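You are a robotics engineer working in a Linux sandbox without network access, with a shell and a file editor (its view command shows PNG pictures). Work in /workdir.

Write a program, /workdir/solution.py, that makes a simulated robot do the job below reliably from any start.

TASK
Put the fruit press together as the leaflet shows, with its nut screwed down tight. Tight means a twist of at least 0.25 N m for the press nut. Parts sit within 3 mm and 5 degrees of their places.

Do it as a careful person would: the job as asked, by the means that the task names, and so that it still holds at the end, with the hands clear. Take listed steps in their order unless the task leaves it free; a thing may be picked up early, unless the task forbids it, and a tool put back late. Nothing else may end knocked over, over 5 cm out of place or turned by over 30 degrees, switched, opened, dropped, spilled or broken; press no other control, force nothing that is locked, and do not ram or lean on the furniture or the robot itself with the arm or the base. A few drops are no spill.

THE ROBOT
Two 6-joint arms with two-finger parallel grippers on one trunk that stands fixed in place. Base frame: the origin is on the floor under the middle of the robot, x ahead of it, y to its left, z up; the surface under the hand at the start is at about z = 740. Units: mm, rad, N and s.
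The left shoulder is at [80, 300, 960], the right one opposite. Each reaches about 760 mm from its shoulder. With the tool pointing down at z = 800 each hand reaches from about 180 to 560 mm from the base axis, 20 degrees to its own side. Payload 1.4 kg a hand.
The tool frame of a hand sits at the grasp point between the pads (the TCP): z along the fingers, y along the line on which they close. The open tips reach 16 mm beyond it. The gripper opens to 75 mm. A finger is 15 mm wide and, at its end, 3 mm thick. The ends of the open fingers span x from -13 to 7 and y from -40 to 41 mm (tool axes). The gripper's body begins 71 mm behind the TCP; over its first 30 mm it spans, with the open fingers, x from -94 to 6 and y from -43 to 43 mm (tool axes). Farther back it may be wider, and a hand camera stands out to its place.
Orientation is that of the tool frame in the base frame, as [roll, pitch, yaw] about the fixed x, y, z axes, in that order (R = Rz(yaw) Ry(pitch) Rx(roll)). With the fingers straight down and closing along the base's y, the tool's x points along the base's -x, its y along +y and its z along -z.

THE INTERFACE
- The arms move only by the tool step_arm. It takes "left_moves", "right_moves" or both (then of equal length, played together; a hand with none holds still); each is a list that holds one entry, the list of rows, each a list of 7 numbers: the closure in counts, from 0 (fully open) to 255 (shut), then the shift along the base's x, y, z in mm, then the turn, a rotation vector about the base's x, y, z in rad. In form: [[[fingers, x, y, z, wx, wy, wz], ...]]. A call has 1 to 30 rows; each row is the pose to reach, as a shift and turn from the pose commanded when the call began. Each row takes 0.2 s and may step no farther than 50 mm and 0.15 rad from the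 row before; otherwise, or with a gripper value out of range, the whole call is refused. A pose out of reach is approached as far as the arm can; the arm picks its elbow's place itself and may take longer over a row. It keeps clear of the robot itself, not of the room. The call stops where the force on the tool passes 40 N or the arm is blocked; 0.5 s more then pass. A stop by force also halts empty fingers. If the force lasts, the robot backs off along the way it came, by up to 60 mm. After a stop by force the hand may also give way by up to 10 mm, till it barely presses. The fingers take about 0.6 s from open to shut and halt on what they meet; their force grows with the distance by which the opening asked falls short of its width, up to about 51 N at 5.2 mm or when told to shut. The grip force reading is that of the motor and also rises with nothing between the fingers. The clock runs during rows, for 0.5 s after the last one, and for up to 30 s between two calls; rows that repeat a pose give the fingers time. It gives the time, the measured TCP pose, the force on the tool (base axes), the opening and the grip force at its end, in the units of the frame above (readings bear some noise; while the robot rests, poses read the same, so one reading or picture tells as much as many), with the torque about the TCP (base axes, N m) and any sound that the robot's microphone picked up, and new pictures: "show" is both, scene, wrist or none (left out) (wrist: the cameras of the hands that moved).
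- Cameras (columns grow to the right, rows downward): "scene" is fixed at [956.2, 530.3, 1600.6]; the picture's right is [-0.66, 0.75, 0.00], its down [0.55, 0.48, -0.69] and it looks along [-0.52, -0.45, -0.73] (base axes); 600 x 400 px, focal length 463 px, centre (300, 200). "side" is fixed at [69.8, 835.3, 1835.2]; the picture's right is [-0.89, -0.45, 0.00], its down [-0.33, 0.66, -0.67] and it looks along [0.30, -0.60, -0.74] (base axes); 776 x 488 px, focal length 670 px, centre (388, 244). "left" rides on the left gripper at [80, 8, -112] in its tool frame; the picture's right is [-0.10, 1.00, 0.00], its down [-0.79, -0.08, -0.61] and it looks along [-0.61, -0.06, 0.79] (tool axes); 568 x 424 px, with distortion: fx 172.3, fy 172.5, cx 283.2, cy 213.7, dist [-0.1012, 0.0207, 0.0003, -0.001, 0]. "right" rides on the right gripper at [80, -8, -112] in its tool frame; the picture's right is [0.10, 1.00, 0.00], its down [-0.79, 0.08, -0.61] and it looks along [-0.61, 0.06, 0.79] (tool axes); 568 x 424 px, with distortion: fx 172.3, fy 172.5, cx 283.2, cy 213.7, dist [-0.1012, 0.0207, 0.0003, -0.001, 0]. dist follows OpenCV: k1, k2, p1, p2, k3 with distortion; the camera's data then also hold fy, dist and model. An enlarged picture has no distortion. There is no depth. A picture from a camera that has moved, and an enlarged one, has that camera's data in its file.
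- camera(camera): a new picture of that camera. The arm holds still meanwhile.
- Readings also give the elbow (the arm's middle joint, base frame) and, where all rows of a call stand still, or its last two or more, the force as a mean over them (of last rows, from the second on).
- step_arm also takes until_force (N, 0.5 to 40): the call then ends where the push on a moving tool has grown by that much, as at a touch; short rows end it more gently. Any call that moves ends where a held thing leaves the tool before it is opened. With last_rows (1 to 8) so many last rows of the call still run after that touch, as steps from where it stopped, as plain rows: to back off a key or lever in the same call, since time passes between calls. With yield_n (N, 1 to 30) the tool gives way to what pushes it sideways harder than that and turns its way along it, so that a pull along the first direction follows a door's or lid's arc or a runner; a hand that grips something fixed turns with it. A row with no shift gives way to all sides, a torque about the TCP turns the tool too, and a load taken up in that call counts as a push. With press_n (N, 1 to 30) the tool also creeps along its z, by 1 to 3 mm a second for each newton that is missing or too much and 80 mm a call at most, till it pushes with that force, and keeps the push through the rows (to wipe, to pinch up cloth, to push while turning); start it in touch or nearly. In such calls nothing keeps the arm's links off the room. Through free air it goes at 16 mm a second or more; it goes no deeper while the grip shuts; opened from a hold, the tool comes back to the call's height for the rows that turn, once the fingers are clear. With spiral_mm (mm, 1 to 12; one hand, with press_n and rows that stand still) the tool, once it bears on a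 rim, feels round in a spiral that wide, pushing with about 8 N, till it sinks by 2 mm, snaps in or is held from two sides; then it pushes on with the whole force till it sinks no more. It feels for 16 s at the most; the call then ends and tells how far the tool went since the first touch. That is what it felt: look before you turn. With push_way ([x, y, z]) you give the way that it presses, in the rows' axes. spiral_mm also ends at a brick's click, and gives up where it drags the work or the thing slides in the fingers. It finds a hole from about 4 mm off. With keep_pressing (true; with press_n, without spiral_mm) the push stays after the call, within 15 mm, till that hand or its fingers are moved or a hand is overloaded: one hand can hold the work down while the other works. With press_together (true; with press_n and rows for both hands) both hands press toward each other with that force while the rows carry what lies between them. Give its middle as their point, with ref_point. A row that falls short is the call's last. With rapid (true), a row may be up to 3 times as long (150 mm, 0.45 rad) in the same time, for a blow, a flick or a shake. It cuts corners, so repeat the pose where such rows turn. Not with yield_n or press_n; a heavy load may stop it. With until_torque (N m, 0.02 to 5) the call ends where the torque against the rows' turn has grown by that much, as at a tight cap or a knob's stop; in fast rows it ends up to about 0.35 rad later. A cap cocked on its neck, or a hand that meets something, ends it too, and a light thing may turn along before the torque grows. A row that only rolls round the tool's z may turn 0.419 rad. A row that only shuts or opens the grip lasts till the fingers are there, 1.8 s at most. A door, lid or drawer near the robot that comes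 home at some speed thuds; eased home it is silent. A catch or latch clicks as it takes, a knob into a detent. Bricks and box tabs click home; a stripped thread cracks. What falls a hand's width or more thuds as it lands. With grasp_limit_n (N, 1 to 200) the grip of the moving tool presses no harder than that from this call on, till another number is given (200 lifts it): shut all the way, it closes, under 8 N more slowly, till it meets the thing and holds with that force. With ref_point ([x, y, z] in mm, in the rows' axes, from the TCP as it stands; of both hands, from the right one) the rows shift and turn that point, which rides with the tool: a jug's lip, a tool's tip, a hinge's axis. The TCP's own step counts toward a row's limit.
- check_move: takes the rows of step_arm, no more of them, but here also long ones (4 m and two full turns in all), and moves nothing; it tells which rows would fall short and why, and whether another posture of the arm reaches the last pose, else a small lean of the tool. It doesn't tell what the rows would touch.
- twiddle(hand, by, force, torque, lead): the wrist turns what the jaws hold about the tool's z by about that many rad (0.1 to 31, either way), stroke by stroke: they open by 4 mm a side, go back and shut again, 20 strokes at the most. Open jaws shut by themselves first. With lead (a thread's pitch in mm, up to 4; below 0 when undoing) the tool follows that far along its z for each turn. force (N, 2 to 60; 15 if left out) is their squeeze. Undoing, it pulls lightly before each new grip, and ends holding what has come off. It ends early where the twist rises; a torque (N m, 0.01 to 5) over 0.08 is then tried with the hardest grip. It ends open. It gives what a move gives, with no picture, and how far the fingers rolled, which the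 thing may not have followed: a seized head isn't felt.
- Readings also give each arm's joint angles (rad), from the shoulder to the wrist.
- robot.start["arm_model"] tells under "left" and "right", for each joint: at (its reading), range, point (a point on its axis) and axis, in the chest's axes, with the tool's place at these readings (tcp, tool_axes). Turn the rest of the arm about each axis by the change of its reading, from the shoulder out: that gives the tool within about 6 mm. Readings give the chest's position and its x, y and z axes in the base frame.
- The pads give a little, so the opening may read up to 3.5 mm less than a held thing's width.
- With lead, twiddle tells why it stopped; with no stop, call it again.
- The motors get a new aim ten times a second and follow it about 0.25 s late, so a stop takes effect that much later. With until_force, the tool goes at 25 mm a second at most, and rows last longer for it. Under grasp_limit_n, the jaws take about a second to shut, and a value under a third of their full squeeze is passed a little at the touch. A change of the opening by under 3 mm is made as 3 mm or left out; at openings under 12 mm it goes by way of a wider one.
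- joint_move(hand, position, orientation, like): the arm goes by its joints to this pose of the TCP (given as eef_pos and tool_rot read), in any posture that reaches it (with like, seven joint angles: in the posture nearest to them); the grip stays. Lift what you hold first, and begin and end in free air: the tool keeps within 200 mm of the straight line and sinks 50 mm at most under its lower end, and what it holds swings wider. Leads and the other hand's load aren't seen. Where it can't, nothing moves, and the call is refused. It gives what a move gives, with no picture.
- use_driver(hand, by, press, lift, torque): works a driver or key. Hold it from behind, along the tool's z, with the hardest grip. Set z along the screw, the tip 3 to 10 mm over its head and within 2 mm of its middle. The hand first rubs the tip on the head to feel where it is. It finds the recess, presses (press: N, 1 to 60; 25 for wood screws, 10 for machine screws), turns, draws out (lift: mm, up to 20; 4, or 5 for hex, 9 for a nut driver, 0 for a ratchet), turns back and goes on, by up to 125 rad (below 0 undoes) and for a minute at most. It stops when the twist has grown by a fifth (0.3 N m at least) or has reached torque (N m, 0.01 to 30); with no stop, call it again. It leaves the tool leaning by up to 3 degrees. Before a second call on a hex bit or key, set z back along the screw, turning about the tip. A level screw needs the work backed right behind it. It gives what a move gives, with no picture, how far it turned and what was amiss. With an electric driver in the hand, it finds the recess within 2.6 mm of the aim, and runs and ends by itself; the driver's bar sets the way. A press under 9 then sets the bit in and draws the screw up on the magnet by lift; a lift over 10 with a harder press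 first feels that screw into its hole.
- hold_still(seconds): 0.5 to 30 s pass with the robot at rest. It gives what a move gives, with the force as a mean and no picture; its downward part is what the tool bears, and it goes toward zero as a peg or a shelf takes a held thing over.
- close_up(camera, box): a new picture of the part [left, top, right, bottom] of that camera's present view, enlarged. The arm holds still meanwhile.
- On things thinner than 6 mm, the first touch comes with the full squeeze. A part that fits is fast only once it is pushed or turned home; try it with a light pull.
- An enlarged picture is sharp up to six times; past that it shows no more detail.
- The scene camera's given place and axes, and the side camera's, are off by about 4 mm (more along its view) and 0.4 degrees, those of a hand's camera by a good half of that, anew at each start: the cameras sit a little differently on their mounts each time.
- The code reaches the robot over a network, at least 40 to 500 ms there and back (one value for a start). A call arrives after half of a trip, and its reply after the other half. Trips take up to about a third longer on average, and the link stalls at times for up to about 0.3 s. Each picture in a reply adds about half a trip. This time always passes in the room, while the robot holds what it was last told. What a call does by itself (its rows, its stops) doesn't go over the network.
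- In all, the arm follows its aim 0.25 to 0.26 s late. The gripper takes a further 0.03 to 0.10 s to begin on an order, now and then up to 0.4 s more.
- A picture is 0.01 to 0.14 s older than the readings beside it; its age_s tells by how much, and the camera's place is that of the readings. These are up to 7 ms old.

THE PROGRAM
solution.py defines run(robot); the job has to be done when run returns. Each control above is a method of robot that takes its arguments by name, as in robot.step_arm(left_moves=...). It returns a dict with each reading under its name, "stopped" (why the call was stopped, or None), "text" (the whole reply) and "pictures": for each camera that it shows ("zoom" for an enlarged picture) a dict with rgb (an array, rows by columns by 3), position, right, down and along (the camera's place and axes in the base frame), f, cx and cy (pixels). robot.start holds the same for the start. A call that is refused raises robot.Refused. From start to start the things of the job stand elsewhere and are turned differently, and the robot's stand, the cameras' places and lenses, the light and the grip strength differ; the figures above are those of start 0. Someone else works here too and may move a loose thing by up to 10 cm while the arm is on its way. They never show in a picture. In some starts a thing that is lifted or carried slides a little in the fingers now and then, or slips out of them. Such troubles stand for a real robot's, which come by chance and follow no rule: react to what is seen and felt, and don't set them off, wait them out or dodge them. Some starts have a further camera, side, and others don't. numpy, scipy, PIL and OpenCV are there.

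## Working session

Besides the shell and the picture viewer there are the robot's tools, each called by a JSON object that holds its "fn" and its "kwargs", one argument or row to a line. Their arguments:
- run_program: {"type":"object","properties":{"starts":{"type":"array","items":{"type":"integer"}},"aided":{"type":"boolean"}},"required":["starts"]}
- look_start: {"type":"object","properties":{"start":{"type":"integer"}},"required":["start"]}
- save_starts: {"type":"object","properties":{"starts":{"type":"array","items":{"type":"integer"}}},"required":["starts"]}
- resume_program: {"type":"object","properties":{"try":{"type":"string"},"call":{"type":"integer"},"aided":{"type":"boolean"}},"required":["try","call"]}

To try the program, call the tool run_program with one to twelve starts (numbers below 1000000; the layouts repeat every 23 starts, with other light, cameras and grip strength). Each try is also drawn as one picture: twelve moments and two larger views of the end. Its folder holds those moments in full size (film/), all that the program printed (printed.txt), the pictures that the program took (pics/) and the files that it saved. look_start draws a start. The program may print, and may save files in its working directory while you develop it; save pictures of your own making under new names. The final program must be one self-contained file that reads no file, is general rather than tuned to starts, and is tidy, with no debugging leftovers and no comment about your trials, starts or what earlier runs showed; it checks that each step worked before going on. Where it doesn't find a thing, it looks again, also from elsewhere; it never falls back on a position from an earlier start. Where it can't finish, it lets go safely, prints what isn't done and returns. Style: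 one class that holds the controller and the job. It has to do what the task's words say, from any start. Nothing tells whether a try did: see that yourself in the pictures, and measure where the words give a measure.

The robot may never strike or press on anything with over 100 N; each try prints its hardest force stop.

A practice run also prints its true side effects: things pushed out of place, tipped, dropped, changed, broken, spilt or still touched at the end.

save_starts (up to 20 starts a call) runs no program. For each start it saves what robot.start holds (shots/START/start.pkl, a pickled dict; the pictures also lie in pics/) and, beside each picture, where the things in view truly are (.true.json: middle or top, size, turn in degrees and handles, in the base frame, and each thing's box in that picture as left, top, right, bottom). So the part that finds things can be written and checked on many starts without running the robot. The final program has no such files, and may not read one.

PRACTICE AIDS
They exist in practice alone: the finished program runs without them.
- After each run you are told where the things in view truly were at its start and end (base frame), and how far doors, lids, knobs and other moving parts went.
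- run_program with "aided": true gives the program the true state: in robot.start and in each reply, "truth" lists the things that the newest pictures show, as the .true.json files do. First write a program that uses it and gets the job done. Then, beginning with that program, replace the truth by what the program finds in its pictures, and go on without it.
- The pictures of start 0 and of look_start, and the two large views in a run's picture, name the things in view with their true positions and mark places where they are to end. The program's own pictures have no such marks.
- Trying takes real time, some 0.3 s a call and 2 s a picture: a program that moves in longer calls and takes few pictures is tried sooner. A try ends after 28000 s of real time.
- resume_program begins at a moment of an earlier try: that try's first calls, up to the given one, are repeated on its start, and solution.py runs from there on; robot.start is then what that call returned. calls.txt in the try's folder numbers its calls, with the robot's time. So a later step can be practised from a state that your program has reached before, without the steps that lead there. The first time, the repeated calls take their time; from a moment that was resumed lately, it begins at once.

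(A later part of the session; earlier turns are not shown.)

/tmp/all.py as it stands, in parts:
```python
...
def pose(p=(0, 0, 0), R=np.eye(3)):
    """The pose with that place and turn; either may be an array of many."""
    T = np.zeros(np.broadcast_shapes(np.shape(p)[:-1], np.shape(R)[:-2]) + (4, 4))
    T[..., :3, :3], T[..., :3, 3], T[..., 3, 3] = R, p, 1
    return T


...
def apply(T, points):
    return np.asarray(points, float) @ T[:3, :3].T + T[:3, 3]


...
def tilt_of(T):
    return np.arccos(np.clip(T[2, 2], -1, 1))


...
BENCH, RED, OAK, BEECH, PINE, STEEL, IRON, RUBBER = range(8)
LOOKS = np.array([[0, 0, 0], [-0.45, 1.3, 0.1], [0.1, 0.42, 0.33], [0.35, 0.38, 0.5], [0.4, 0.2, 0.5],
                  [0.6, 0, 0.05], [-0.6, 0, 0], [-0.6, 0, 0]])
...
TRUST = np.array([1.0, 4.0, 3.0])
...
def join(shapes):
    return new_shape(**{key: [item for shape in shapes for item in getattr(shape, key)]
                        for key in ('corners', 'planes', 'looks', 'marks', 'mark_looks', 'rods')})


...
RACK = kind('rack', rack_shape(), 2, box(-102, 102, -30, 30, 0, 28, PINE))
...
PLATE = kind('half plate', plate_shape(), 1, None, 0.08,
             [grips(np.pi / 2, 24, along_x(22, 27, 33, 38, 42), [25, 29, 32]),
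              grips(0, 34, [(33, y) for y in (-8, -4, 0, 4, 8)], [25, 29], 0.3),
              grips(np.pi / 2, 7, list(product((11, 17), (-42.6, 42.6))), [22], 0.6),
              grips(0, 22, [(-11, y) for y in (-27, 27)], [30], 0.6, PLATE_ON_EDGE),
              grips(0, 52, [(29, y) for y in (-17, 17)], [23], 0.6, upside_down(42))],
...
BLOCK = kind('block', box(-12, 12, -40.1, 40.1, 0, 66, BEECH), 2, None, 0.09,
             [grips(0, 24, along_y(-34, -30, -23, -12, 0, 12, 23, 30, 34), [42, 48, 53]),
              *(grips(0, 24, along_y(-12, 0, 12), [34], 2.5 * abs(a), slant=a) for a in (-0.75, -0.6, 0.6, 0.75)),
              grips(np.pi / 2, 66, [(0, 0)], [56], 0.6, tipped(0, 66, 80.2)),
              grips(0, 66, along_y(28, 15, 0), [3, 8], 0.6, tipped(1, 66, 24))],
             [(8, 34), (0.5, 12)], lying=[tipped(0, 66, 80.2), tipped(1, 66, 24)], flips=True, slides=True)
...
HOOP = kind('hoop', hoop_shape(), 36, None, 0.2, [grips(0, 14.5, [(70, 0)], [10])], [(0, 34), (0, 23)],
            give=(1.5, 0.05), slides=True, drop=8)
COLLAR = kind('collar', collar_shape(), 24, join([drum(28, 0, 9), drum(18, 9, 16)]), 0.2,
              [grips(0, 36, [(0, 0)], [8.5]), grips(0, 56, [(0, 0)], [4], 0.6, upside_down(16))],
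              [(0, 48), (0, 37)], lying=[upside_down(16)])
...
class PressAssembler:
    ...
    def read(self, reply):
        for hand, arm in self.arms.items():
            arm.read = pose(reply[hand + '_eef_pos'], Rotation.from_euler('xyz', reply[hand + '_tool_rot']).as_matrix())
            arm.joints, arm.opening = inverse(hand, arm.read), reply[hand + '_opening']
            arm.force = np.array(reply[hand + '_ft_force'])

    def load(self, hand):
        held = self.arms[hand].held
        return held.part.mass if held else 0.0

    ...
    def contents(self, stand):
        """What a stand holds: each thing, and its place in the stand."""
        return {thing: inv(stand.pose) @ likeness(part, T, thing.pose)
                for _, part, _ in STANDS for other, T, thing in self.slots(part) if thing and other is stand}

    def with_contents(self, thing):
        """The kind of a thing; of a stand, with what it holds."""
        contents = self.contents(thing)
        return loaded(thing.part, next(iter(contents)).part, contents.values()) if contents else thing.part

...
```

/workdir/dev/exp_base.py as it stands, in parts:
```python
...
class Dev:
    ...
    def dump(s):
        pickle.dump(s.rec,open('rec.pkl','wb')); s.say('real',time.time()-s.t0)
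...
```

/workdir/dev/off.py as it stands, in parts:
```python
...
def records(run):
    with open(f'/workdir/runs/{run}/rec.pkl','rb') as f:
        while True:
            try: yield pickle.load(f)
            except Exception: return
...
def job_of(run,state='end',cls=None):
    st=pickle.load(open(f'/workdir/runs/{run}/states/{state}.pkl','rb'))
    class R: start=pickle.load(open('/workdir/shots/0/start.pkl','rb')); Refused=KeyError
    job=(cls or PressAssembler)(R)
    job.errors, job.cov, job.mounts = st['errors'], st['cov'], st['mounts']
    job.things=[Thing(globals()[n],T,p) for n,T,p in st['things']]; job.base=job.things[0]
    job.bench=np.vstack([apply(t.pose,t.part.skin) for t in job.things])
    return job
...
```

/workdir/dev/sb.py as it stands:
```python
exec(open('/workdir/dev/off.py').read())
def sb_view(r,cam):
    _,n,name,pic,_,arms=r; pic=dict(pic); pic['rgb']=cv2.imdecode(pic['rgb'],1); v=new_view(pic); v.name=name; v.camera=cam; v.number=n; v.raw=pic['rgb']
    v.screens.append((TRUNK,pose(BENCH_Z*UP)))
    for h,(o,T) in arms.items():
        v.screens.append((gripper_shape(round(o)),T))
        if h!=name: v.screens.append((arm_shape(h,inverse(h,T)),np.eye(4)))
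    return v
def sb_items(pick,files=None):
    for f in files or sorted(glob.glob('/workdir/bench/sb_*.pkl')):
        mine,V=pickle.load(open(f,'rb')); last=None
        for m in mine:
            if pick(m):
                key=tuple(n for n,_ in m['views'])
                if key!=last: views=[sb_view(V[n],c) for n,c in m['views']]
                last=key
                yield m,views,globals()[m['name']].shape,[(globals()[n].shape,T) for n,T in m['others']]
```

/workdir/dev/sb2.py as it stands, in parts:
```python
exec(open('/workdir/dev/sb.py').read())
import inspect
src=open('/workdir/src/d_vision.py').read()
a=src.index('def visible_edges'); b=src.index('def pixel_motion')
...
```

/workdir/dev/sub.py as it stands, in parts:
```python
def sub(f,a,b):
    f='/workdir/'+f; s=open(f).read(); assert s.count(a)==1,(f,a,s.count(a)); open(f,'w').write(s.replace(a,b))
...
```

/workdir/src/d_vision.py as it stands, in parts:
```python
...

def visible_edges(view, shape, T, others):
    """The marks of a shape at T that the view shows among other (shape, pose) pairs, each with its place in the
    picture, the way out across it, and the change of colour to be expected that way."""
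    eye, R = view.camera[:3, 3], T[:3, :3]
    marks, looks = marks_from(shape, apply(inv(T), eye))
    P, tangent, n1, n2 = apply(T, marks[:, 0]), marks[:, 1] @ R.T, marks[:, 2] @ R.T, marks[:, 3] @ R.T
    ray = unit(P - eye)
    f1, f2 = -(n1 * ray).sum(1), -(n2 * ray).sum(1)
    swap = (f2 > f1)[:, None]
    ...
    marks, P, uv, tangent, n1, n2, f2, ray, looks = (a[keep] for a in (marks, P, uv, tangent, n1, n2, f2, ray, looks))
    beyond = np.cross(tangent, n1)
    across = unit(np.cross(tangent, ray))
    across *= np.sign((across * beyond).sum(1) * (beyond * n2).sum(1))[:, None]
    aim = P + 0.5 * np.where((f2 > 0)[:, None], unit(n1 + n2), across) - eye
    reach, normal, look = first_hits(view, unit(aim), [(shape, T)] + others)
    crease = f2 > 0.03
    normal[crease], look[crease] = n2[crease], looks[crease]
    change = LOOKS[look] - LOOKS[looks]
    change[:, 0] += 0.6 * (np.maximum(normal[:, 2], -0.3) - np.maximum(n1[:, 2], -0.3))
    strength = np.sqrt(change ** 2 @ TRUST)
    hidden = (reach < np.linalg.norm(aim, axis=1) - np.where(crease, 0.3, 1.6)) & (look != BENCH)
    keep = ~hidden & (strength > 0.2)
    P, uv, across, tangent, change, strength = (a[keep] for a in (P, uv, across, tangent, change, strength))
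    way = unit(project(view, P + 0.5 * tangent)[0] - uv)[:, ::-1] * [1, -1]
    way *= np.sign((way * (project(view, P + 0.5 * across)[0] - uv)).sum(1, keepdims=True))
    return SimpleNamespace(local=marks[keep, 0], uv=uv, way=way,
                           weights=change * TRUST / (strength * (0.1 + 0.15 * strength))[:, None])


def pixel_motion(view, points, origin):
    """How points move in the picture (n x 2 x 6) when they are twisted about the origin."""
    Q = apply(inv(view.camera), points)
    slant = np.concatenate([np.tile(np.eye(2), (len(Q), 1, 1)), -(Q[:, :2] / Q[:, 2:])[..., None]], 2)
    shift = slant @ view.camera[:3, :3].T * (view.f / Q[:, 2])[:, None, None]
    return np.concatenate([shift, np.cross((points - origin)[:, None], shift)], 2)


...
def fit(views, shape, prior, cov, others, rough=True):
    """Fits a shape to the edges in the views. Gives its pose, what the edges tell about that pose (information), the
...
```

```bash
cd /workdir && cat > dev/sb3.py <<'EOF'
exec(open('/workdir/dev/sb.py').read())
import itertools
src=open('/workdir/src/d_vision.py').read()
a=src.index('def visible_edges'); b=src.index('def pixel_motion')
VAR={'old':'pass',
 'A':'change[:, 0] -= 0.7 * (1 - n1[:, 2]).clip(0,1) * (~crease & (look != BENCH) & (reach < np.linalg.norm(aim, axis=1) + 100))',
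 'B':'change[:, 0] -= (0.7 - 0.4*n1[:, 2].clip(0,1)) * (~crease & (look != BENCH)) * np.interp(reach - np.linalg.norm(aim, axis=1),[0,15,90,130],[0.4,1,1,0])',
 'C':'change[:, 0] -= 0.9 * (1 - n1[:, 2]).clip(0,1) * (~crease & (look != BENCH)) * np.interp(reach - np.linalg.norm(aim, axis=1),[0,15,90,130],[0.3,1,1,0])',
}
for var in sys.argv[1:]:
    if var!='src': exec(src[a:b].replace("    strength = np.sqrt","    "+VAR[var]+"\n    strength = np.sqrt"))
    res=[]
    for m,views,shape,others in sb_items(lambda m:m['ctx']!='take'):
        f=fit(views,shape,m['prior'],m['cov'],others)
        res.append(dict(run=m['run'],ctx=m['ctx'],name=m['name'],key=tuple(v.number for v in views),sup=f.support,n=f.count,err=apply(f.pose,m['cl'])-m['true'],err0=apply(m['prior'],m['cl'])-m['true'],tilt=np.degrees(tilt_of(f.pose)),ttilt=m['tilt']))
    pickle.dump(res,open(f'/tmp/sb_{var}.pkl','wb'))
EOF
cat > dev/sb4.py <<'EOF'
import pickle,sys,itertools,numpy as np
np.set_printoptions(precision=2,suppress=True,linewidth=200)
FOUND,SURE=.42,.58
for var in sys.argv[1:]:
    res=pickle.load(open(f'/tmp/sb_{var}.pkl','rb')); print('=====',var)
    for name in 'STAVE PLATE BLOCK HOOP COLLAR'.split():
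        f=[r for r in res if r['name']==name and r['ctx']=='leave']
        e=np.array([np.hypot(*r['err'][:2]) for r in f]); s=np.array([r['sup'] for r in f])
        print('%-7s final n %3d lat q50/90/max'%(name,len(e)),np.percentile(e,[50,90,100]),'>2.2:',(e>2.2).sum(),'sup q0/10/50',np.percentile(s,[0,10,50]),'<.5:',(s<.5).sum())
        E=[];E0=[];bad=[]
        for k,g in itertools.groupby([r for r in res if r['name']==name and r['ctx'].startswith('examine')],key=lambda r:(r['run'],r['key'])):
            g=list(g); wary=g[0]['ctx'].endswith('True'); err=g[0]['err0']; best=FOUND
            for r in g:
                if r['sup']>best: err=r['err']
                best=max(best,r['sup']+(.1 if wary else .02),SURE*wary)
            E.append(np.hypot(*err[:2])); E0.append(np.hypot(*g[0]['err0'][:2]))
            if E[-1]>3: bad.append('%s:%d(%.0f/%.0f)'%(k[0],k[1][0],E[-1],E0[-1]))
        E=np.array(E); print('        hold  n %3d lat q50/90/max'%len(E),np.percentile(E,[50,90,100]),'>3:',(E>3).sum(),'prior >3:',(np.array(E0)>3).sum(),' '.join(bad) if '-v' in sys.argv[0:1] or len(bad)<14 else '')
EOF
(python dev/sb3.py old A > /tmp/o1 2>&1 &) ; time python dev/sb3.py B C; sleep 20; cat /tmp/o1; python dev/sb4.py old A B C
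```

```text
===== old
STAVE   final n 311 lat q50/90/max [0.62 1.37 7.01] >2.2: 22 sup q0/10/50 [0.35 0.58 0.7 ] <.5: 7
        hold  n 338 lat q50/90/max [ 0.81  2.82 15.28] >3: 32 prior >3: 42 
PLATE   final n  60 lat q50/90/max [0.62 0.98 1.24] >2.2: 0 sup q0/10/50 [0.68 0.73 0.77] <.5: 0
        hold  n  60 lat q50/90/max [0.75 1.55 3.22] >3: 2 prior >3: 4 040_start121:26(3/1) 040_start98:26(3/2)
BLOCK   final n  63 lat q50/90/max [0.67 1.12 1.49] >2.2: 0 sup q0/10/50 [0.57 0.6  0.66] <.5: 0
        hold  n  60 lat q50/90/max [0.65 1.33 1.65] >3: 0 prior >3: 8 
HOOP    final n  30 lat q50/90/max [0.65 1.03 1.82] >2.2: 0 sup q0/10/50 [0.45 0.53 0.59] <.5: 1
        hold  n  30 lat q50/90/max [0.8  1.89 2.9 ] >3: 0 prior >3: 15 
COLLAR  final n  42 lat q50/90/max [0.63 1.04 2.16] >2.2: 0 sup q0/10/50 [0.66 0.69 0.73] <.5: 0
        hold  n  42 lat q50/90/max [0.57 1.07 1.58] >3: 0 prior >3: 4 
===== A
STAVE   final n 311 lat q50/90/max [0.63 1.07 4.13] >2.2: 5 sup q0/10/50 [0.55 0.66 0.74] <.5: 0
        hold  n 338 lat q50/90/max [0.73 1.31 6.98] >3: 5 prior >3: 42 027_start37:79(4/6) 030_start69:83(4/4) 030_start70:117(4/3) 030_start84:175(4/5) 030_start84:177(7/4)
PLATE   final n  60 lat q50/90/max [0.63 1.03 1.33] >2.2: 0 sup q0/10/50 [0.66 0.72 0.77] <.5: 0
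        hold  n  60 lat q50/90/max [0.73 1.55 3.3 ] >3: 1 prior >3: 4 040_start121:26(3/1)
BLOCK   final n  63 lat q50/90/max [0.65 1.26 2.07] >2.2: 0 sup q0/10/50 [0.61 0.67 0.72] <.5: 0
        hold  n  60 lat q50/90/max [0.64 1.31 1.78] >3: 0 prior >3: 8 
HOOP    final n  30 lat q50/90/max [0.58 1.26 1.83] >2.2: 0 sup q0/10/50 [0.47 0.54 0.6 ] <.5: 3
        hold  n  30 lat q50/90/max [0.93 1.78 2.8 ] >3: 0 prior >3: 15 
COLLAR  final n  42 lat q50/90/max [0.66 1.18 2.68] >2.2: 2 sup q0/10/50 [0.64 0.69 0.74] <.5: 0
        hold  n  42 lat q50/90/max [0.57 1.09 1.49] >3: 0 prior >3: 4 
===== B
STAVE   final n 311 lat q50/90/max [0.62 1.08 4.18] >2.2: 4 sup q0/10/50 [0.55 0.66 0.74] <.5: 0
        hold  n 338 lat q50/90/max [0.74 1.3  7.28] >3: 5 prior >3: 42 027_start37:79(4/6) 030_start69:83(4/4) 030_start70:117(4/3) 030_start84:175(4/5) 030_start84:177(7/4)
PLATE   final n  60 lat q50/90/max [0.62 0.98 1.23] >2.2: 0 sup q0/10/50 [0.66 0.7  0.75] <.5: 0
        hold  n  60 lat q50/90/max [0.71 1.5  3.32] >3: 1 prior >3: 4 040_start121:26(3/1)
BLOCK   final n  63 lat q50/90/max [0.65 1.19 1.68] >2.2: 0 sup q0/10/50 [0.63 0.69 0.73] <.5: 0
        hold  n  60 lat q50/90/max [0.66 1.3  1.79] >3: 0 prior >3: 8 
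HOOP    final n  30 lat q50/90/max [0.59 1.09 1.82] >2.2: 0 sup q0/10/50 [0.48 0.53 0.59] <.5: 2
        hold  n  30 lat q50/90/max [0.86 1.78 2.83] >3: 0 prior >3: 15 
COLLAR  final n  42 lat q50/90/max [0.65 1.24 4.96] >2.2: 3 sup q0/10/50 [0.52 0.64 0.71] <.5: 0
        hold  n  42 lat q50/90/max [0.57 1.1  1.54] >3: 0 prior >3: 4 
===== C
STAVE   final n 311 lat q50/90/max [0.62 1.06 4.24] >2.2: 4 sup q0/10/50 [0.55 0.65 0.74] <.5: 0
        hold  n 338 lat q50/90/max [0.74 1.32 7.08] >3: 5 prior >3: 42 027_start37:79(4/6) 030_start69:83(3/4) 030_start70:117(4/3) 030_start84:175(4/5) 030_start84:177(7/4)
PLATE   final n  60 lat q50/90/max [0.62 1.   1.23] >2.2: 0 sup q0/10/50 [0.64 0.7  0.76] <.5: 0
        hold  n  60 lat q50/90/max [0.72 1.57 3.39] >3: 2 prior >3: 4 026_start4:26(3/1) 040_start121:26(3/1)
BLOCK   final n  63 lat q50/90/max [0.66 1.19 1.66] >2.2: 0 sup q0/10/50 [0.63 0.68 0.73] <.5: 0
        hold  n  60 lat q50/90/max [0.68 1.28 1.78] >3: 0 prior >3: 8 
HOOP    final n  30 lat q50/90/max [0.6  1.09 1.82] >2.2: 0 sup q0/10/50 [0.48 0.54 0.59] <.5: 2
        hold  n  30 lat q50/90/max [0.87 1.5  2.2 ] >3: 0 prior >3: 15 
COLLAR  final n  42 lat q50/90/max [0.67 1.17 2.76] >2.2: 2 sup q0/10/50 [0.63 0.69 0.75] <.5: 0
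        hold  n  42 lat q50/90/max [0.56 1.05 1.51] >3: 0 prior >3: 4 
real	8m0.633s
user	7m35.990s
sys	0m5.497s
```

```bash
cd /workdir && cat src/c_parts.py | sed -n 1,330p
```

```text
# ----------------------------------------------------------------------------------------------------- gripper

PAD, TIP = np.array([-2.0, 0, 9]), np.array([0.0, 0, 15])  # in the tool frame
FINGERTIP = np.array([(-6, 0, 16), (6.5, 0, 16)])
RUN_UP = 16.0  # how far before a part a push on it begins

# A finger's sections in the tool frame: z, back x, front x, inner y and outer y (from the pad's face).
FINGER = np.array([(16, -7.4, 5.8, 0.4, 2.2), (10, -9.6, 6.5, 0, 3.4), (-2, -20.5, 5.4, 0.2, 5.9),
                   (-20, -36.1, 7.8, 1.3, 8.8), (-42, -57.6, 6.6, 3.0, 19.5), (-60, -94, 7, 3, 25)])


@cache
def gripper_shape(opening):
    half = opening / 2
    rings = [level(rect(back, front, half + inner, half + outer), z) for z, back, front, inner, outer in FINGER]
    finger = join([loft([rings[i + 1], rings[i]], RUBBER, 2.0) for i in range(len(rings) - 1)])
    lengthwise = (np.abs(finger.marks[:, 1, 2]) > 0.1) & (finger.marks[:, 0, 2] > -30)
    finger = join([plain(finger), only_marks(finger, lengthwise)])
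    body = [box(-94, 8, -64, 64, -88, -57, RUBBER), box(-10, 70, -9, 9, -130, -112, RUBBER)]
    return join([finger, mirrored(finger), *map(plain, body)])


@cache
def gripper_balls(opening):
    """Balls (x, y, z, radius) that fill the gripper and its camera."""
    balls = []
    for z in (14.7, 11.5, 8, 4, 0, -4, -8.5, -13, -18, -24, -31, -39, -49):
        radius = np.interp(-z, [-16, 9, 25, 36, 46], [2.4, 7, 13, 18, 25]) / 2
        back = np.interp(-z, [-16, 4, 20, 34, 41, 49], [-6, -20, -35, -50, -60, -90])
        xs = np.linspace(7 - radius, back + 1.3 * radius, int((7 - back) / max(3.5, 1.3 * radius)) + 1)
        balls += [(x, side * (opening / 2 + radius), z, radius) for x in xs for side in (1, -1)]
    balls += [(x, y, -73, 14) for x in (-83, -63, -44, -24, -4) for y in (-33, -11, 11, 33)]
    balls += [(-44, 0, -100, 32), (-44, 0, -130, 32), (-44, 0, -170, 42), (-82, 0, -97, 17), (86, 0, -118, 20)]
    return np.array(balls + [(x, 0, -121, 9) for x in range(-10, 70, 14)])


def placed_balls(tools, balls):
    return balls[:, :3] @ tools[:, :3, :3].transpose(0, 2, 1) + tools[:, None, :3, 3]


def arm_balls(hand, q, tools, balls):
    """For many postures: the centres of the balls on the tool and of some that fill the forearm, and their radii."""
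    points = chain(hand, q)[1]
    forearm = np.linspace(points[:, 2], points[:, 3], 6, axis=1)
    return np.hstack([placed_balls(tools, balls), forearm]), np.r_[balls[:, 3], np.full(6, 40.0)]


def clearance(centres, radii, obstacles, far=30.0, bench=1.0):
    """For each set of balls (sets x balls x 3), its least distance to the (solid, pose) pairs and to the bench, where
    the distance to the bench counts that many times."""
    x, y, z = np.moveaxis(centres, -1, 0).copy()
    least, reach = (bench * (z - BENCH_Z - radii)).min(1, initial=far), radii + far
    west, east, south, north, under = x - reach, x + reach, y - reach, y + reach, z - reach
    for solid, T in obstacles:
        corners = apply(T, np.vstack(solid.corners))
        low, high = corners.min(0), corners.max(0)
        near = (under < high[2]) & (east > low[0]) & (west < high[0]) & (north > low[1]) & (south < high[1])
        sets, balls = np.nonzero(near)
        if len(sets):
            np.minimum.at(least, sets, gaps(solid, apply(inv(T), centres[sets, balls])) - radii[balls])
    return least


def fits_around(solid, T, opening):
    """Whether the open gripper at that pose keeps off a solid, with some play between its fingers."""
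    balls = gripper_balls(opening - 6)
    return (gaps(solid, apply(T, balls[:, :3])) - balls[:, 3]).min() > -0.8


def may_rest(part, T, obstacles):
    """Whether a part at that pose touches the bench or an obstacle without running into any."""
    points = apply(T, np.vstack([part.skin, part.core]))
    return -4 < clearance(points[None], np.zeros(len(points)), obstacles, bench=0.6)[0] < 7


def leeway(part, poses, obstacles):
    """How far a part keeps off the obstacles in each of its poses on the bench."""
    skins = np.maximum(placed_balls(poses, part.skin), [-np.inf, -np.inf, BENCH_Z + 1])
    return clearance(skins, np.zeros(len(part.skin)), obstacles, bench=100)


def strokes(part, T):
    """Straight pushes of a fingertip on the side of a part at T: where the tip starts, its way, and the part's poses
    after each 10 mm from the touch on, for as long as the tip doesn't slip off."""
    middle = apply(T, part.middle)
    for R, aside in product(turned(16)[:, :3, :3], np.linspace(-0.8, 0.8, 7) * part.size):
        way, eye, poses = R[:, 0], middle + R @ [-200, aside, 0], [T]
        (reach,), (normal,), _ = cast(part.solid, apply(inv(T), eye), way[None] @ T[:3, :3])
        while len(poses) < 10 and poses[-1][:3, :3] @ normal @ way < -0.72:
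            tip = eye + (reach + 10 * len(poses) - 10) * way
            lever = tip - apply(poses[-1], part.middle)
            turn = 10 * np.cross(lever, way)[2] / (0.55 * part.size ** 2 + lever @ lever)
            poses.append(pose(tip + 10 * way, about(2, turn)) @ pose(-tip) @ poses[-1])
        if len(poses) > 3:
            yield np.r_[(eye + (reach - RUN_UP) * way)[:2], max(middle[2] - 7, BENCH_Z + 1)], way, np.array(poses)


def over(tools, height, axial=False):
    """Tool poses drawn back by that height: upward, though not along the closing line, or else along the fingers."""
    closing = tools[..., :3, 1]
    way = np.where(np.expand_dims(axial, -1), -tools[..., :3, 2], UP - closing * closing[..., 2:])
    return shifted(tools, height * unit(way))


def arm_shape(hand, q):
    """Rough solids for an arm's links."""
    T, points, axes = chain(hand, q)
    ends = [*points[1:5], apply(T, [-44, 0, -88])]
    links = []
    for a, b, across in zip(ends, ends[1:], [*axes[1:4], T[:3, 1]]):
        along = unit(b - a)
        link = plain(box(-42, 42, -42, 42, -30, np.linalg.norm(b - a) + 10, RUBBER, step=np.inf))
        links.append(moved(link, pose(a, np.column_stack([np.cross(across, along), across, along]))))
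    return join(links)


def arm_obstacles(hand, q, T, opening):
    """An arm in that posture, with its tool at T, as the other hand has to keep off it."""
    camera = box(66, 106, -20, 20, -138, -98, RUBBER, step=np.inf)
    return [(arm_shape(hand, q), np.eye(4)), (grown(join([gripper_shape(round(opening)), camera]), 7), T)]


# ------------------------------------------------------------------------------------------------------- parts
# A part's origin lies under its middle, on what it stands on. The base's x points away from its spout.

FLOOR, WALL_TOP, SPINDLE_TOP = 45.0, 65.6, 165.4
PLATE_TOP = FLOOR + 22
BLOCK_TOP = PLATE_TOP + 66
STAVE_TOP = FLOOR + 100
NUT_SEAT = BLOCK_TOP + 16
BAR_HEIGHT, CRANK_RADIUS = 29.6, 48.0  # on the nut
RACK_SLOTS = 42.0 * np.arange(-2, 3)
GAP_TO_TAKE, GAP_TO_LEAVE = 14.0, 8.0  # how much wider than a part the fingers open


def drum(radius, z0, z1, look=BENCH):
    return plain(lathe([(0, z0), (radius, z0), (radius, z1), (0, z1)], look))


def base_shape():
    wall = lathe([(95.2, FLOOR), (98.5, 41.2), (100.5, 41.2), (102.33, 65), (98.1, 65)], RED, (-2.977, 2.977), 4)
    outer = (wall.marks[:, 0, 2] > 60) | (np.hypot(*wall.marks[:, 0, :2].T) > 100)
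    pocket = join([box(57.87, 61.91, -11, 11, FLOOR, WALL_TOP, RED), box(72.42, 77.56, -11, 11, FLOOR, WALL_TOP, RED)])
    divider = loft([level([(65.6, -3.5), (74.05, -6.1), (74.05, 6.1), (65.6, 3.5)], z) for z in (FLOOR, 65.8)], RED)
    foot = box(95, 126.1, -13.6, 13.6, 0, 6.4, RED)
    half = join([box(-135.3, -98, 15.73, 19.44, FLOOR, 65, RED), box(-112.95, -109.05, 11, 15.73, FLOOR, 64, RED),
                 box(-121.8, -117.85, 11, 15.73, FLOOR, 64, RED), box(-2, 2, 8.9, 58, FLOOR, 53, RED)])
    return join([plain(wall), only_marks(wall, outer), drum(100, 41.2, FLOOR, RED), half, mirrored(half),
                 box(-135.3, -95, -19.3, 19.3, 41.2, FLOOR, RED),
                 around(join([moved(pocket, standing(yaw=np.pi / 10)), divider]), 10),
                 around(join([plain(foot), only_marks(foot, foot.marks[:, 0, 0] > 110)]), 3),
                 drum(8.16, FLOOR, 99.6, RED),
                 lathe([(0, 99.6), (8.16, 99.6), (8.16, 163), (4.4, SPINDLE_TOP), (0, SPINDLE_TOP)], STEEL)])


def plate_shape():
    angles = np.arccos(3 / 56) * np.linspace(-1, 1, 31)
    arc = list(56.1 * np.column_stack([np.cos(angles), np.sin(angles)]))

    def slab(outline, step=np.inf):
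        return loft([level(outline, 0), level(outline, 22)], OAK, step)

    side = join([slab([(3, 10), (55, 10)] + arc[18::2]), box(5, 28, 39.1, 46.1, 22, 29.7, OAK, top=(2, 2))])
    return join([only_marks(slab(arc + [(3.1, 9.9), (9.8, 9.9), (9.8, -9.9), (3.1, -9.9)], 3.0)), side, mirrored(side),
                 slab([(9.8, -10), (55, -10), (56, 0), (55, 10), (9.8, 10)]), box(16, 49.8, -12.1, 12.1, 22, 42, OAK)])


def rack_shape():
    ends = zip([-101.8, *(RACK_SLOTS + 5.9)], [*(RACK_SLOTS - 5.9), 101.8])
    teeth = [box(a, b, -30, 30, 7, 27.4, PINE) for a, b in ends]
    return join([box(-101.8, 101.8, -30, 30, 0, 7, PINE, step=4), *teeth])


def holder_shape():
    return join([box(-20.7, 20.7, -25, 25, 0, 7, PINE), around(box(2.9, 20.7, -25, 25, 7, 17.5, PINE), 2)])


def hoop_shape():
    lip = lathe([(62.7, 20), (77.2, 20), (77.2, 22), (62.7, 22)], STEEL, step=5)
    shown = (lip.marks[:, 0, 2] > 21) | (np.hypot(*lip.marks[:, 0, :2].T) < 64)
    band = lathe([(75.2, 0), (77.2, 0), (77.2, 20), (75.2, 20)], STEEL)
    return join([plain(lip), only_marks(lip, shown), plain(band)])


def collar_shape():
    rings = join([lathe([(8.73, 0), (18.05, 0), (18.05, 16), (8.73, 16)], IRON),
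                  lathe([(17, 0), (28.05, 0), (28.05, 8.9), (17, 8.9)], IRON)])
    seam = (np.abs(np.hypot(*rings.marks[:, 0, :2].T) - 17.5) < 1) & (rings.marks[:, 0, 2] < 10)
    return join([new_shape(rings.corners, rings.planes, rings.looks, rods=rings.rods), only_marks(rings, ~seam)])


def nut_shape():
    bar = lathe([(0, 17), (6.1, 17), (6.1, 58.2), (3.8, 60.5), (0, 60.5)], STEEL)
    return join([lathe([(0, 0), (17, 0), (17, 36.5), (12.8, 40.7), (0, 40.7)], RED, step=2),
                 around(moved(bar, pose([0, 0, BAR_HEIGHT], about(1, np.pi / 2))), 2)])


def tool_turn(yaw, lean):
    """The tool pointing down, leaned forward about its closing line, then turned about the vertical."""
    return about(2, yaw) @ about(1, -np.asarray(lean)) @ DOWNWARD


def grips(closing, width, places, heights, cost=0.0, rest=np.eye(4), slant=0.0, axial=False):
    """Grips on a part that rests so: at that yaw of the closing line, with the pads over each of the places and the
    fingertips at each of the heights. With a slant, which reaches farther, the closing line slopes and the part swings
    into line about its top edge as the fingers shut; if axial, they come along their length instead of straight down.
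    Each grip is the tool's pose in the part's frame and its opening as it comes, the same as it holds, how little it
    is liked, and whether it is axial."""
    leans = np.radians(range(-50, 71, 5))
    for yaw, lean, xy, height in product((closing - np.pi / 2, closing + np.pi / 2), leans, places, heights):
        R = tool_turn(yaw, lean)
        pad = np.r_[xy, height - ((FINGERTIP - PAD) @ R.T)[:, 2].min()]
        come = inv(rest) @ pose(pad, rot(slant * about(2, closing)[:, 1]) @ R) @ pose(-PAD)
        hold = inv(rest) @ pose(pad + 18 * abs(slant) * UP, R) @ pose(-PAD)
        off_centre = np.linalg.norm(xy - np.mean(places, 0))
        yield (come, round(min(width + GAP_TO_TAKE + 55 * abs(slant), 75)), hold, width,
               cost + 0.8 * (lean - 0.2) ** 2 + 0.01 * off_centre + 0.04 * (height - heights[0]), axial)


def kind(name, shape, turns, solid=None, mass=0.0, ways=(), approach=(), **traits):
    """A kind of part. turns: how often in a full turn it looks alike. solid: what stands in the hand's way. ways: the
    grips on it. approach: the stops (aside along its x, height) on the way into its place, the last one just over its
    guides. Further traits: fits, how often in a turn it fits its place; lying, the poses that it may fall over into;
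    flips, whether it looks alike upside down; give, how far it may shift and swing in a sound grip; slides, whether
    its place leaves it play; drop, the height from which it is let go."""
    solid = solid or plain(shape)
    skin = np.vstack([shape.marks[:, 0]] + solid.corners)
    low, high = skin.min(0), skin.max(0)
    core = np.random.default_rng(0).uniform(low, high, (3000, 3))
    core = core[gaps(shape, core) < 0][:60]
    traits = {'fits': turns, 'lying': [], 'flips': False, 'give': (1.5, 0.022), 'slides': False, 'drop': 0, **traits}
    part = SimpleNamespace(**traits, name=name, shape=shape, turns=turns, solid=solid, mass=mass,
                           skin=skin[np.unique((skin / 9).round(), axis=0, return_index=True)[1]],
                           core=core, middle=(low + high) / 2,
                           size=np.linalg.norm(high - low) / 2, approach=np.array([(x, 0, z) for x, z in approach]))
    part.core_looks = np.array(shape.looks)[gaps(shape, core, np.argmin)]
    part.rests = [pose(-part.middle * [1, 1, 0])] + part.lying
    part.likes = turned(turns)
    if part.flips:
        part.likes = np.vstack([part.likes, part.likes @ pose(2 * part.middle, about(0, np.pi))])
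    columns = zip(*(grip for way in ways for grip in way if fits_around(solid, *grip[:2])))
    names = 'comes', 'spans', 'holds', 'widths', 'costs', 'axial'
    part.grips = SimpleNamespace(**dict(zip(names, map(np.array, columns))))
    return part


def loaded(stand, part, places, turns=1):
    """A stand with parts at those places in it, as one thing to look for."""
    pieces = [(stand, np.eye(4))] + [(part, T) for T in places]
    return kind(part.name, join([moved(piece.shape, T) for piece, T in pieces]), turns, stand.solid, pieces=pieces)


def tipped(axis, length, thickness):
    """The pose on the bench of a box of that length that has fallen over about that axis."""
    R = about(axis, np.pi / 2)
    return pose(thickness / 2 * UP - R @ (length / 2 * UP), R)


def upside_down(height):
    return pose(height * UP, about(0, np.pi))


def along_x(*xs):
    return [(x, 0) for x in xs]


def along_y(*ys):
    return [(0, y) for y in ys]


BASE = kind('base', base_shape(), 1, join([
    around(loft([level([(55, -15), (101, -27), (101, 27), (55, 15)], z) for z in (40, 66)], RED), 12), drum(60, 40, 54),
    drum(8.3, 54, SPINDLE_TOP), box(-136, -95, -20, 20, 40, 65.5, RED),
    around(join([box(80, 105, -14, 14, 0, 40, RED), box(95, 127, -14, 14, 0, 12, RED)]), 3)]))
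RACK = kind('rack', rack_shape(), 2, box(-102, 102, -30, 30, 0, 28, PINE))
HOLDER = kind('holder', holder_shape(), 2, box(-21, 21, -25, 25, 0, 18, PINE))
STRAINER = kind('strainer', box(-1.6, 1.6, -14.9, 14.9, 0, 36, STEEL, step=2), 2, None, 0.02,
                [grips(0, 3, along_y(-4, 0, 4), [23.5]), grips(0, 3, along_y(-12, 12), [23.5], 0.6, axial=True),
                 grips(np.pi / 2, 30, along_x(12, 9, 0), [0.6], 0.3, tipped(1, 36, 3.2))],
                [(0, 34), (0, 23)], lying=[tipped(1, 36, 3.2)], flips=True, give=(1.0, 0.015))
PLATE_ON_EDGE = pose(-3 * UP, about(1, -np.pi / 2))
PLATE = kind('half plate', plate_shape(), 1, None, 0.08,
             [grips(np.pi / 2, 24, along_x(22, 27, 33, 38, 42), [25, 29, 32]),
              grips(0, 34, [(33, y) for y in (-8, -4, 0, 4, 8)], [25, 29], 0.3),
              grips(np.pi / 2, 7, list(product((11, 17), (-42.6, 42.6))), [22], 0.6),
              grips(0, 22, [(-11, y) for y in (-27, 27)], [30], 0.6, PLATE_ON_EDGE),
              grips(0, 52, [(29, y) for y in (-17, 17)], [23], 0.6, upside_down(42))],
             [(12, 40), (0, 25)], lying=[PLATE_ON_EDGE, upside_down(42)], slides=True)
BLOCK = kind('block', box(-12, 12, -40.1, 40.1, 0, 66, BEECH), 2, None, 0.09,
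             [grips(0, 24, along_y(-34, -30, -23, -12, 0, 12, 23, 30, 34), [42, 48, 53]),
              *(grips(0, 24, along_y(-12, 0, 12), [34], 2.5 * abs(a), slant=a) for a in (-0.75, -0.6, 0.6, 0.75)),
              grips(np.pi / 2, 66, [(0, 0)], [56], 0.6, tipped(0, 66, 80.2)),
              grips(0, 66, along_y(28, 15, 0), [3, 8], 0.6, tipped(1, 66, 24))],
             [(8, 34), (0.5, 12)], lying=[tipped(0, 66, 80.2), tipped(1, 66, 24)], flips=True, slides=True)
STAVE = kind('stave', box(-5.05, 5.05, -16.5, 16.5, 0, 100, OAK, top=(1.8, 2), foot=(1.8, 2)), 2, None, 0.025,
             [grips(0, 10, along_y(-6, -3, 0, 3, 6), [76, 80]), grips(np.pi / 2, 33, [(0, 0)], [78, 84], 0.3),
              grips(np.pi / 2, 33, along_x(40, 32, 16, 0), [1.5], 0.6, tipped(1, 100, 10.1)),
              grips(0, 10, along_y(40, 20, 0), [16], 0.9, tipped(0, 100, 33))],
             [(0, 36), (0, 24)], lying=[tipped(1, 100, 10.1), tipped(0, 100, 33)], flips=True, give=(0.7, 0.007))
HOOP = kind('hoop', hoop_shape(), 36, None, 0.2, [grips(0, 14.5, [(70, 0)], [10])], [(0, 34), (0, 23)],
            give=(1.5, 0.05), slides=True, drop=8)
COLLAR = kind('collar', collar_shape(), 24, join([drum(28, 0, 9), drum(18, 9, 16)]), 0.2,
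              [grips(0, 36, [(0, 0)], [8.5]), grips(0, 56, [(0, 0)], [4], 0.6, upside_down(16))],
              [(0, 48), (0, 37)], lying=[upside_down(16)])
NUT_ON_SIDE = pose([0, 20, 17], about(0, np.pi / 2))
NUT = kind('nut', nut_shape(), 2, join([drum(17, 0, 41), box(-60.5, 60.5, -6, 6, 23.5, 35.7, STEEL)]), 0.29,
           [grips(np.pi / 2, 34, [(0, 0)], [14, 26]), grips(np.pi / 2, 34, [(0, 0)], [27], 0.6, upside_down(40.7)),
            grips(np.pi / 2, 12, [(x, 20 - BAR_HEIGHT) for x in (-37, 37)], [9], 0.9, NUT_ON_SIDE)],
           [(0, 19), (0, 9)], lying=[NUT_ON_SIDE, upside_down(40.7)], fits=24)

# Stands, with the places of what they hold at the start.
STANDS = [(RACK, STAVE, [standing(x, 0, 8) for x in RACK_SLOTS]), (HOLDER, STRAINER, [standing(z=8)])]
DECK = [(-130, -440), (163, -440), (170, -433), (170, 433), (163, 440), (-130, 440)]
TRUNK = join([drum(60, 100, 900, RUBBER), loft([level(DECK, 48), level(DECK, 122)], RUBBER, np.inf),
              *(moved(drum(63, 100, 330, RUBBER), pose(point * [1, 1, 0])) for point in SHOULDER.values())])
LEAFLET_ZONE = loft([level(rect(190, 500, -320, 230), 0), level(rect(350, 400, -320, 230), 250)], BENCH, np.inf)

# The leaflet's steps: each part and its place on the base.
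STAVE_ANGLES = np.radians([18, -18, 54, -54, -90, 90, 126, -126, 162, -162])
STEPS = ([(STRAINER, standing(-115.4, 0, FLOOR))]
         + [(PLATE, standing(0, 0, FLOOR, yaw)) for yaw in (0, np.pi)]
         + [(BLOCK, standing(yaw=yaw) @ standing(25.5, 0, PLATE_TOP)) for yaw in (np.pi / 2, -np.pi / 2)]
         + [(STAVE, standing(yaw=yaw) @ standing(67.2, 0, FLOOR)) for yaw in STAVE_ANGLES]
         + [(HOOP, standing(z=STAVE_TOP - 19)), (COLLAR, standing(z=BLOCK_TOP)), (NUT, standing(z=SPINDLE_TOP - 5))])
```

```bash
cd /workdir && cp -r src src_ctx12 && python - <<'EOF'
exec(open('dev/sub.py').read())
sub('src/d_vision.py','''    change = LOOKS[look] - LOOKS[looks]
    change[:, 0] += 0.6 * (np.maximum(normal[:, 2], -0.3) - np.maximum(n1[:, 2], -0.3))
    strength = np.sqrt(change ** 2 @ TRUST)
    hidden = (reach < np.linalg.norm(aim, axis=1) - np.where(crease, 0.3, 1.6)) & (look != BENCH)
''','''    change, behind = LOOKS[look] - LOOKS[looks], reach - np.linalg.norm(aim, axis=1)
    change[:, 0] += 0.6 * (np.maximum(normal[:, 2], -0.3) - np.maximum(n1[:, 2], -0.3))
    # The wooden parts stand close together, so what shows behind their sides is in the shade.
    shaded = ((looks == OAK) | (looks == BEECH)) & ~crease & (look != BENCH) & (behind < 100)
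    change[:, 0] -= 0.7 * shaded * (1 - n1[:, 2].clip(0))
    strength = np.sqrt(change ** 2 @ TRUST)
    hidden = (behind < -np.where(crease, 0.3, 1.6)) & (look != BENCH)
''')
EOF
cat > dev/sb5.py <<'EOF'
exec(open('/workdir/dev/sb.py').read())
new=visible_edges
src=open('/workdir/src_ctx12/d_vision.py').read(); exec(src[src.index('def visible_edges'):src.index('def pixel_motion')]); old=visible_edges
for run in sys.argv[1:]:
    recs=list(records(run)); V={r[1]:r for r in recs if r[0]=='view'}
    out=[]
    for r in recs:
        if r[0]=='fit' and len(r[2])==1 and r[1].startswith('shape') and r[2][0][0]>24 and r[1]!='shape12':
            k=int(r[1][5:])-7
            if not 1<=k<=5: continue
            v=sb_view(V[r[2][0][0]],r[2][0][1]); others=[(globals()[n].shape,T) for n,T in r[5]]
            best=None
            for st in range(5,15):
                try: job=job_of(run,'%02d'%st)
                except Exception: continue
                for t in job.things:
                    if t.part is RACK and np.linalg.norm(t.pose[:3,3]-r[3][:3,3])<15 and len(job.contents(t))==k: best=job.with_contents(t)
                if best: break
            if not best: continue
            f=[]
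            for ve in (old,new):
                visible_edges=ve; f.append(fit([v],best.shape,r[3],r[4],others))
            out.append('%d:%.2f/%.2f d%.1f'%(k,f[0].support,f[1].support,np.linalg.norm(f[0].pose[:3,3]-f[1].pose[:3,3])))
    print(run,' '.join(out),flush=True)
EOF
(python dev/sb3.py src > /tmp/o1 2>&1 &) ; time python dev/sb5.py 040_start{113,121,122,129,21,94,97,98} 028_start{34,48,51,56}; sleep 100; cat /tmp/o1
```

```text
040_start113 4:0.72/0.71 d0.1 4:0.72/0.72 d0.1 3:0.71/0.72 d0.0 3:0.73/0.74 d0.0 2:0.73/0.73 d0.1 1:0.73/0.73 d0.0 2:0.73/0.72 d0.0 1:0.68/0.69 d0.0
040_start121 4:0.75/0.74 d0.1 3:0.74/0.73 d0.2 2:0.74/0.75 d0.0 4:0.75/0.76 d0.0 1:0.74/0.75 d0.1 3:0.76/0.75 d0.0 2:0.75/0.72 d0.1 1:0.73/0.73 d0.0
040_start122 4:0.74/0.74 d0.0 3:0.75/0.75 d0.0 2:0.74/0.75 d0.0 4:0.71/0.71 d0.1 1:0.72/0.72 d0.0 3:0.72/0.72 d0.0 2:0.72/0.71 d0.0 1:0.71/0.72 d0.0
040_start129 4:0.75/0.74 d0.0 4:0.71/0.70 d0.0 3:0.72/0.71 d0.0 3:0.72/0.72 d0.0 2:0.74/0.74 d0.0 2:0.74/0.73 d0.0 1:0.71/0.71 d0.0 1:0.70/0.71 d0.0
040_start21 4:0.74/0.76 d0.1 4:0.73/0.74 d0.1 3:0.72/0.72 d0.0 3:0.73/0.74 d0.0 2:0.73/0.73 d0.0 1:0.72/0.72 d0.1 2:0.72/0.73 d0.1 1:0.71/0.72 d0.0
040_start94 4:0.74/0.74 d0.0 4:0.73/0.73 d0.0 3:0.72/0.71 d0.0 3:0.72/0.73 d0.0 2:0.70/0.71 d0.0 2:0.74/0.74 d0.1 1:0.70/0.71 d0.0 1:0.71/0.71 d0.0 1:0.66/0.66 d0.0 1:0.67/0.67 d0.0 1:0.65/0.65 d0.0
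040_start97 4:0.72/0.73 d0.0 4:0.74/0.75 d0.0 3:0.75/0.77 d0.0 2:0.72/0.73 d0.0 1:0.75/0.76 d0.1 3:0.70/0.71 d0.0 2:0.74/0.75 d0.0 1:0.79/0.79 d0.0
040_start98 4:0.74/0.74 d0.1 3:0.71/0.72 d0.1 2:0.70/0.72 d0.0 4:0.73/0.74 d0.0 1:0.70/0.71 d0.1 3:0.74/0.73 d0.0 2:0.74/0.74 d0.0 1:0.69/0.70 d0.0
028_start34 4:0.74/0.76 d0.0 3:0.73/0.74 d0.1 2:0.72/0.74 d0.0 4:0.73/0.74 d0.0 1:0.74/0.75 d0.0 3:0.80/0.82 d0.0 2:0.79/0.80 d0.0 1:0.80/0.79 d0.0
028_start48 4:0.74/0.73 d0.0 4:0.74/0.75 d0.0 3:0.74/0.74 d0.0 3:0.72/0.72 d0.0 2:0.74/0.74 d0.0 2:0.74/0.74 d0.0 1:0.73/0.74 d0.0 1:0.71/0.70 d0.0
028_start51 4:0.71/0.73 d0.1 3:0.70/0.71 d0.0 4:0.73/0.76 d0.0 2:0.72/0.74 d0.0 1:0.74/0.75 d0.1 3:0.69/0.71 d0.0 2:0.73/0.74 d0.0 1:0.79/0.79 d0.0
028_start56 4:0.74/0.75 d0.1 4:0.72/0.72 d0.1 3:0.71/0.72 d0.1 2:0.72/0.72 d0.0 1:0.72/0.72 d0.1 3:0.72/0.74 d0.1 2:0.73/0.74 d0.1 1:0.73/0.74 d0.0
Traceback (most recent call last):
  File "/workdir/dev/sb3.py", line 1, in <module>
    exec(open('/workdir/dev/sb.py').read())
    ~~~~^^^^^^^^^^^^^^^^^^^^^^^^^^^^^^^^^^^
  File "<string>", line 1, in <module>
  File "<string>", line 7, in <module>
NameError: name 'cv2' is not defined
real	0m39.114s
user	0m35.271s
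sys	0m1.412s
```

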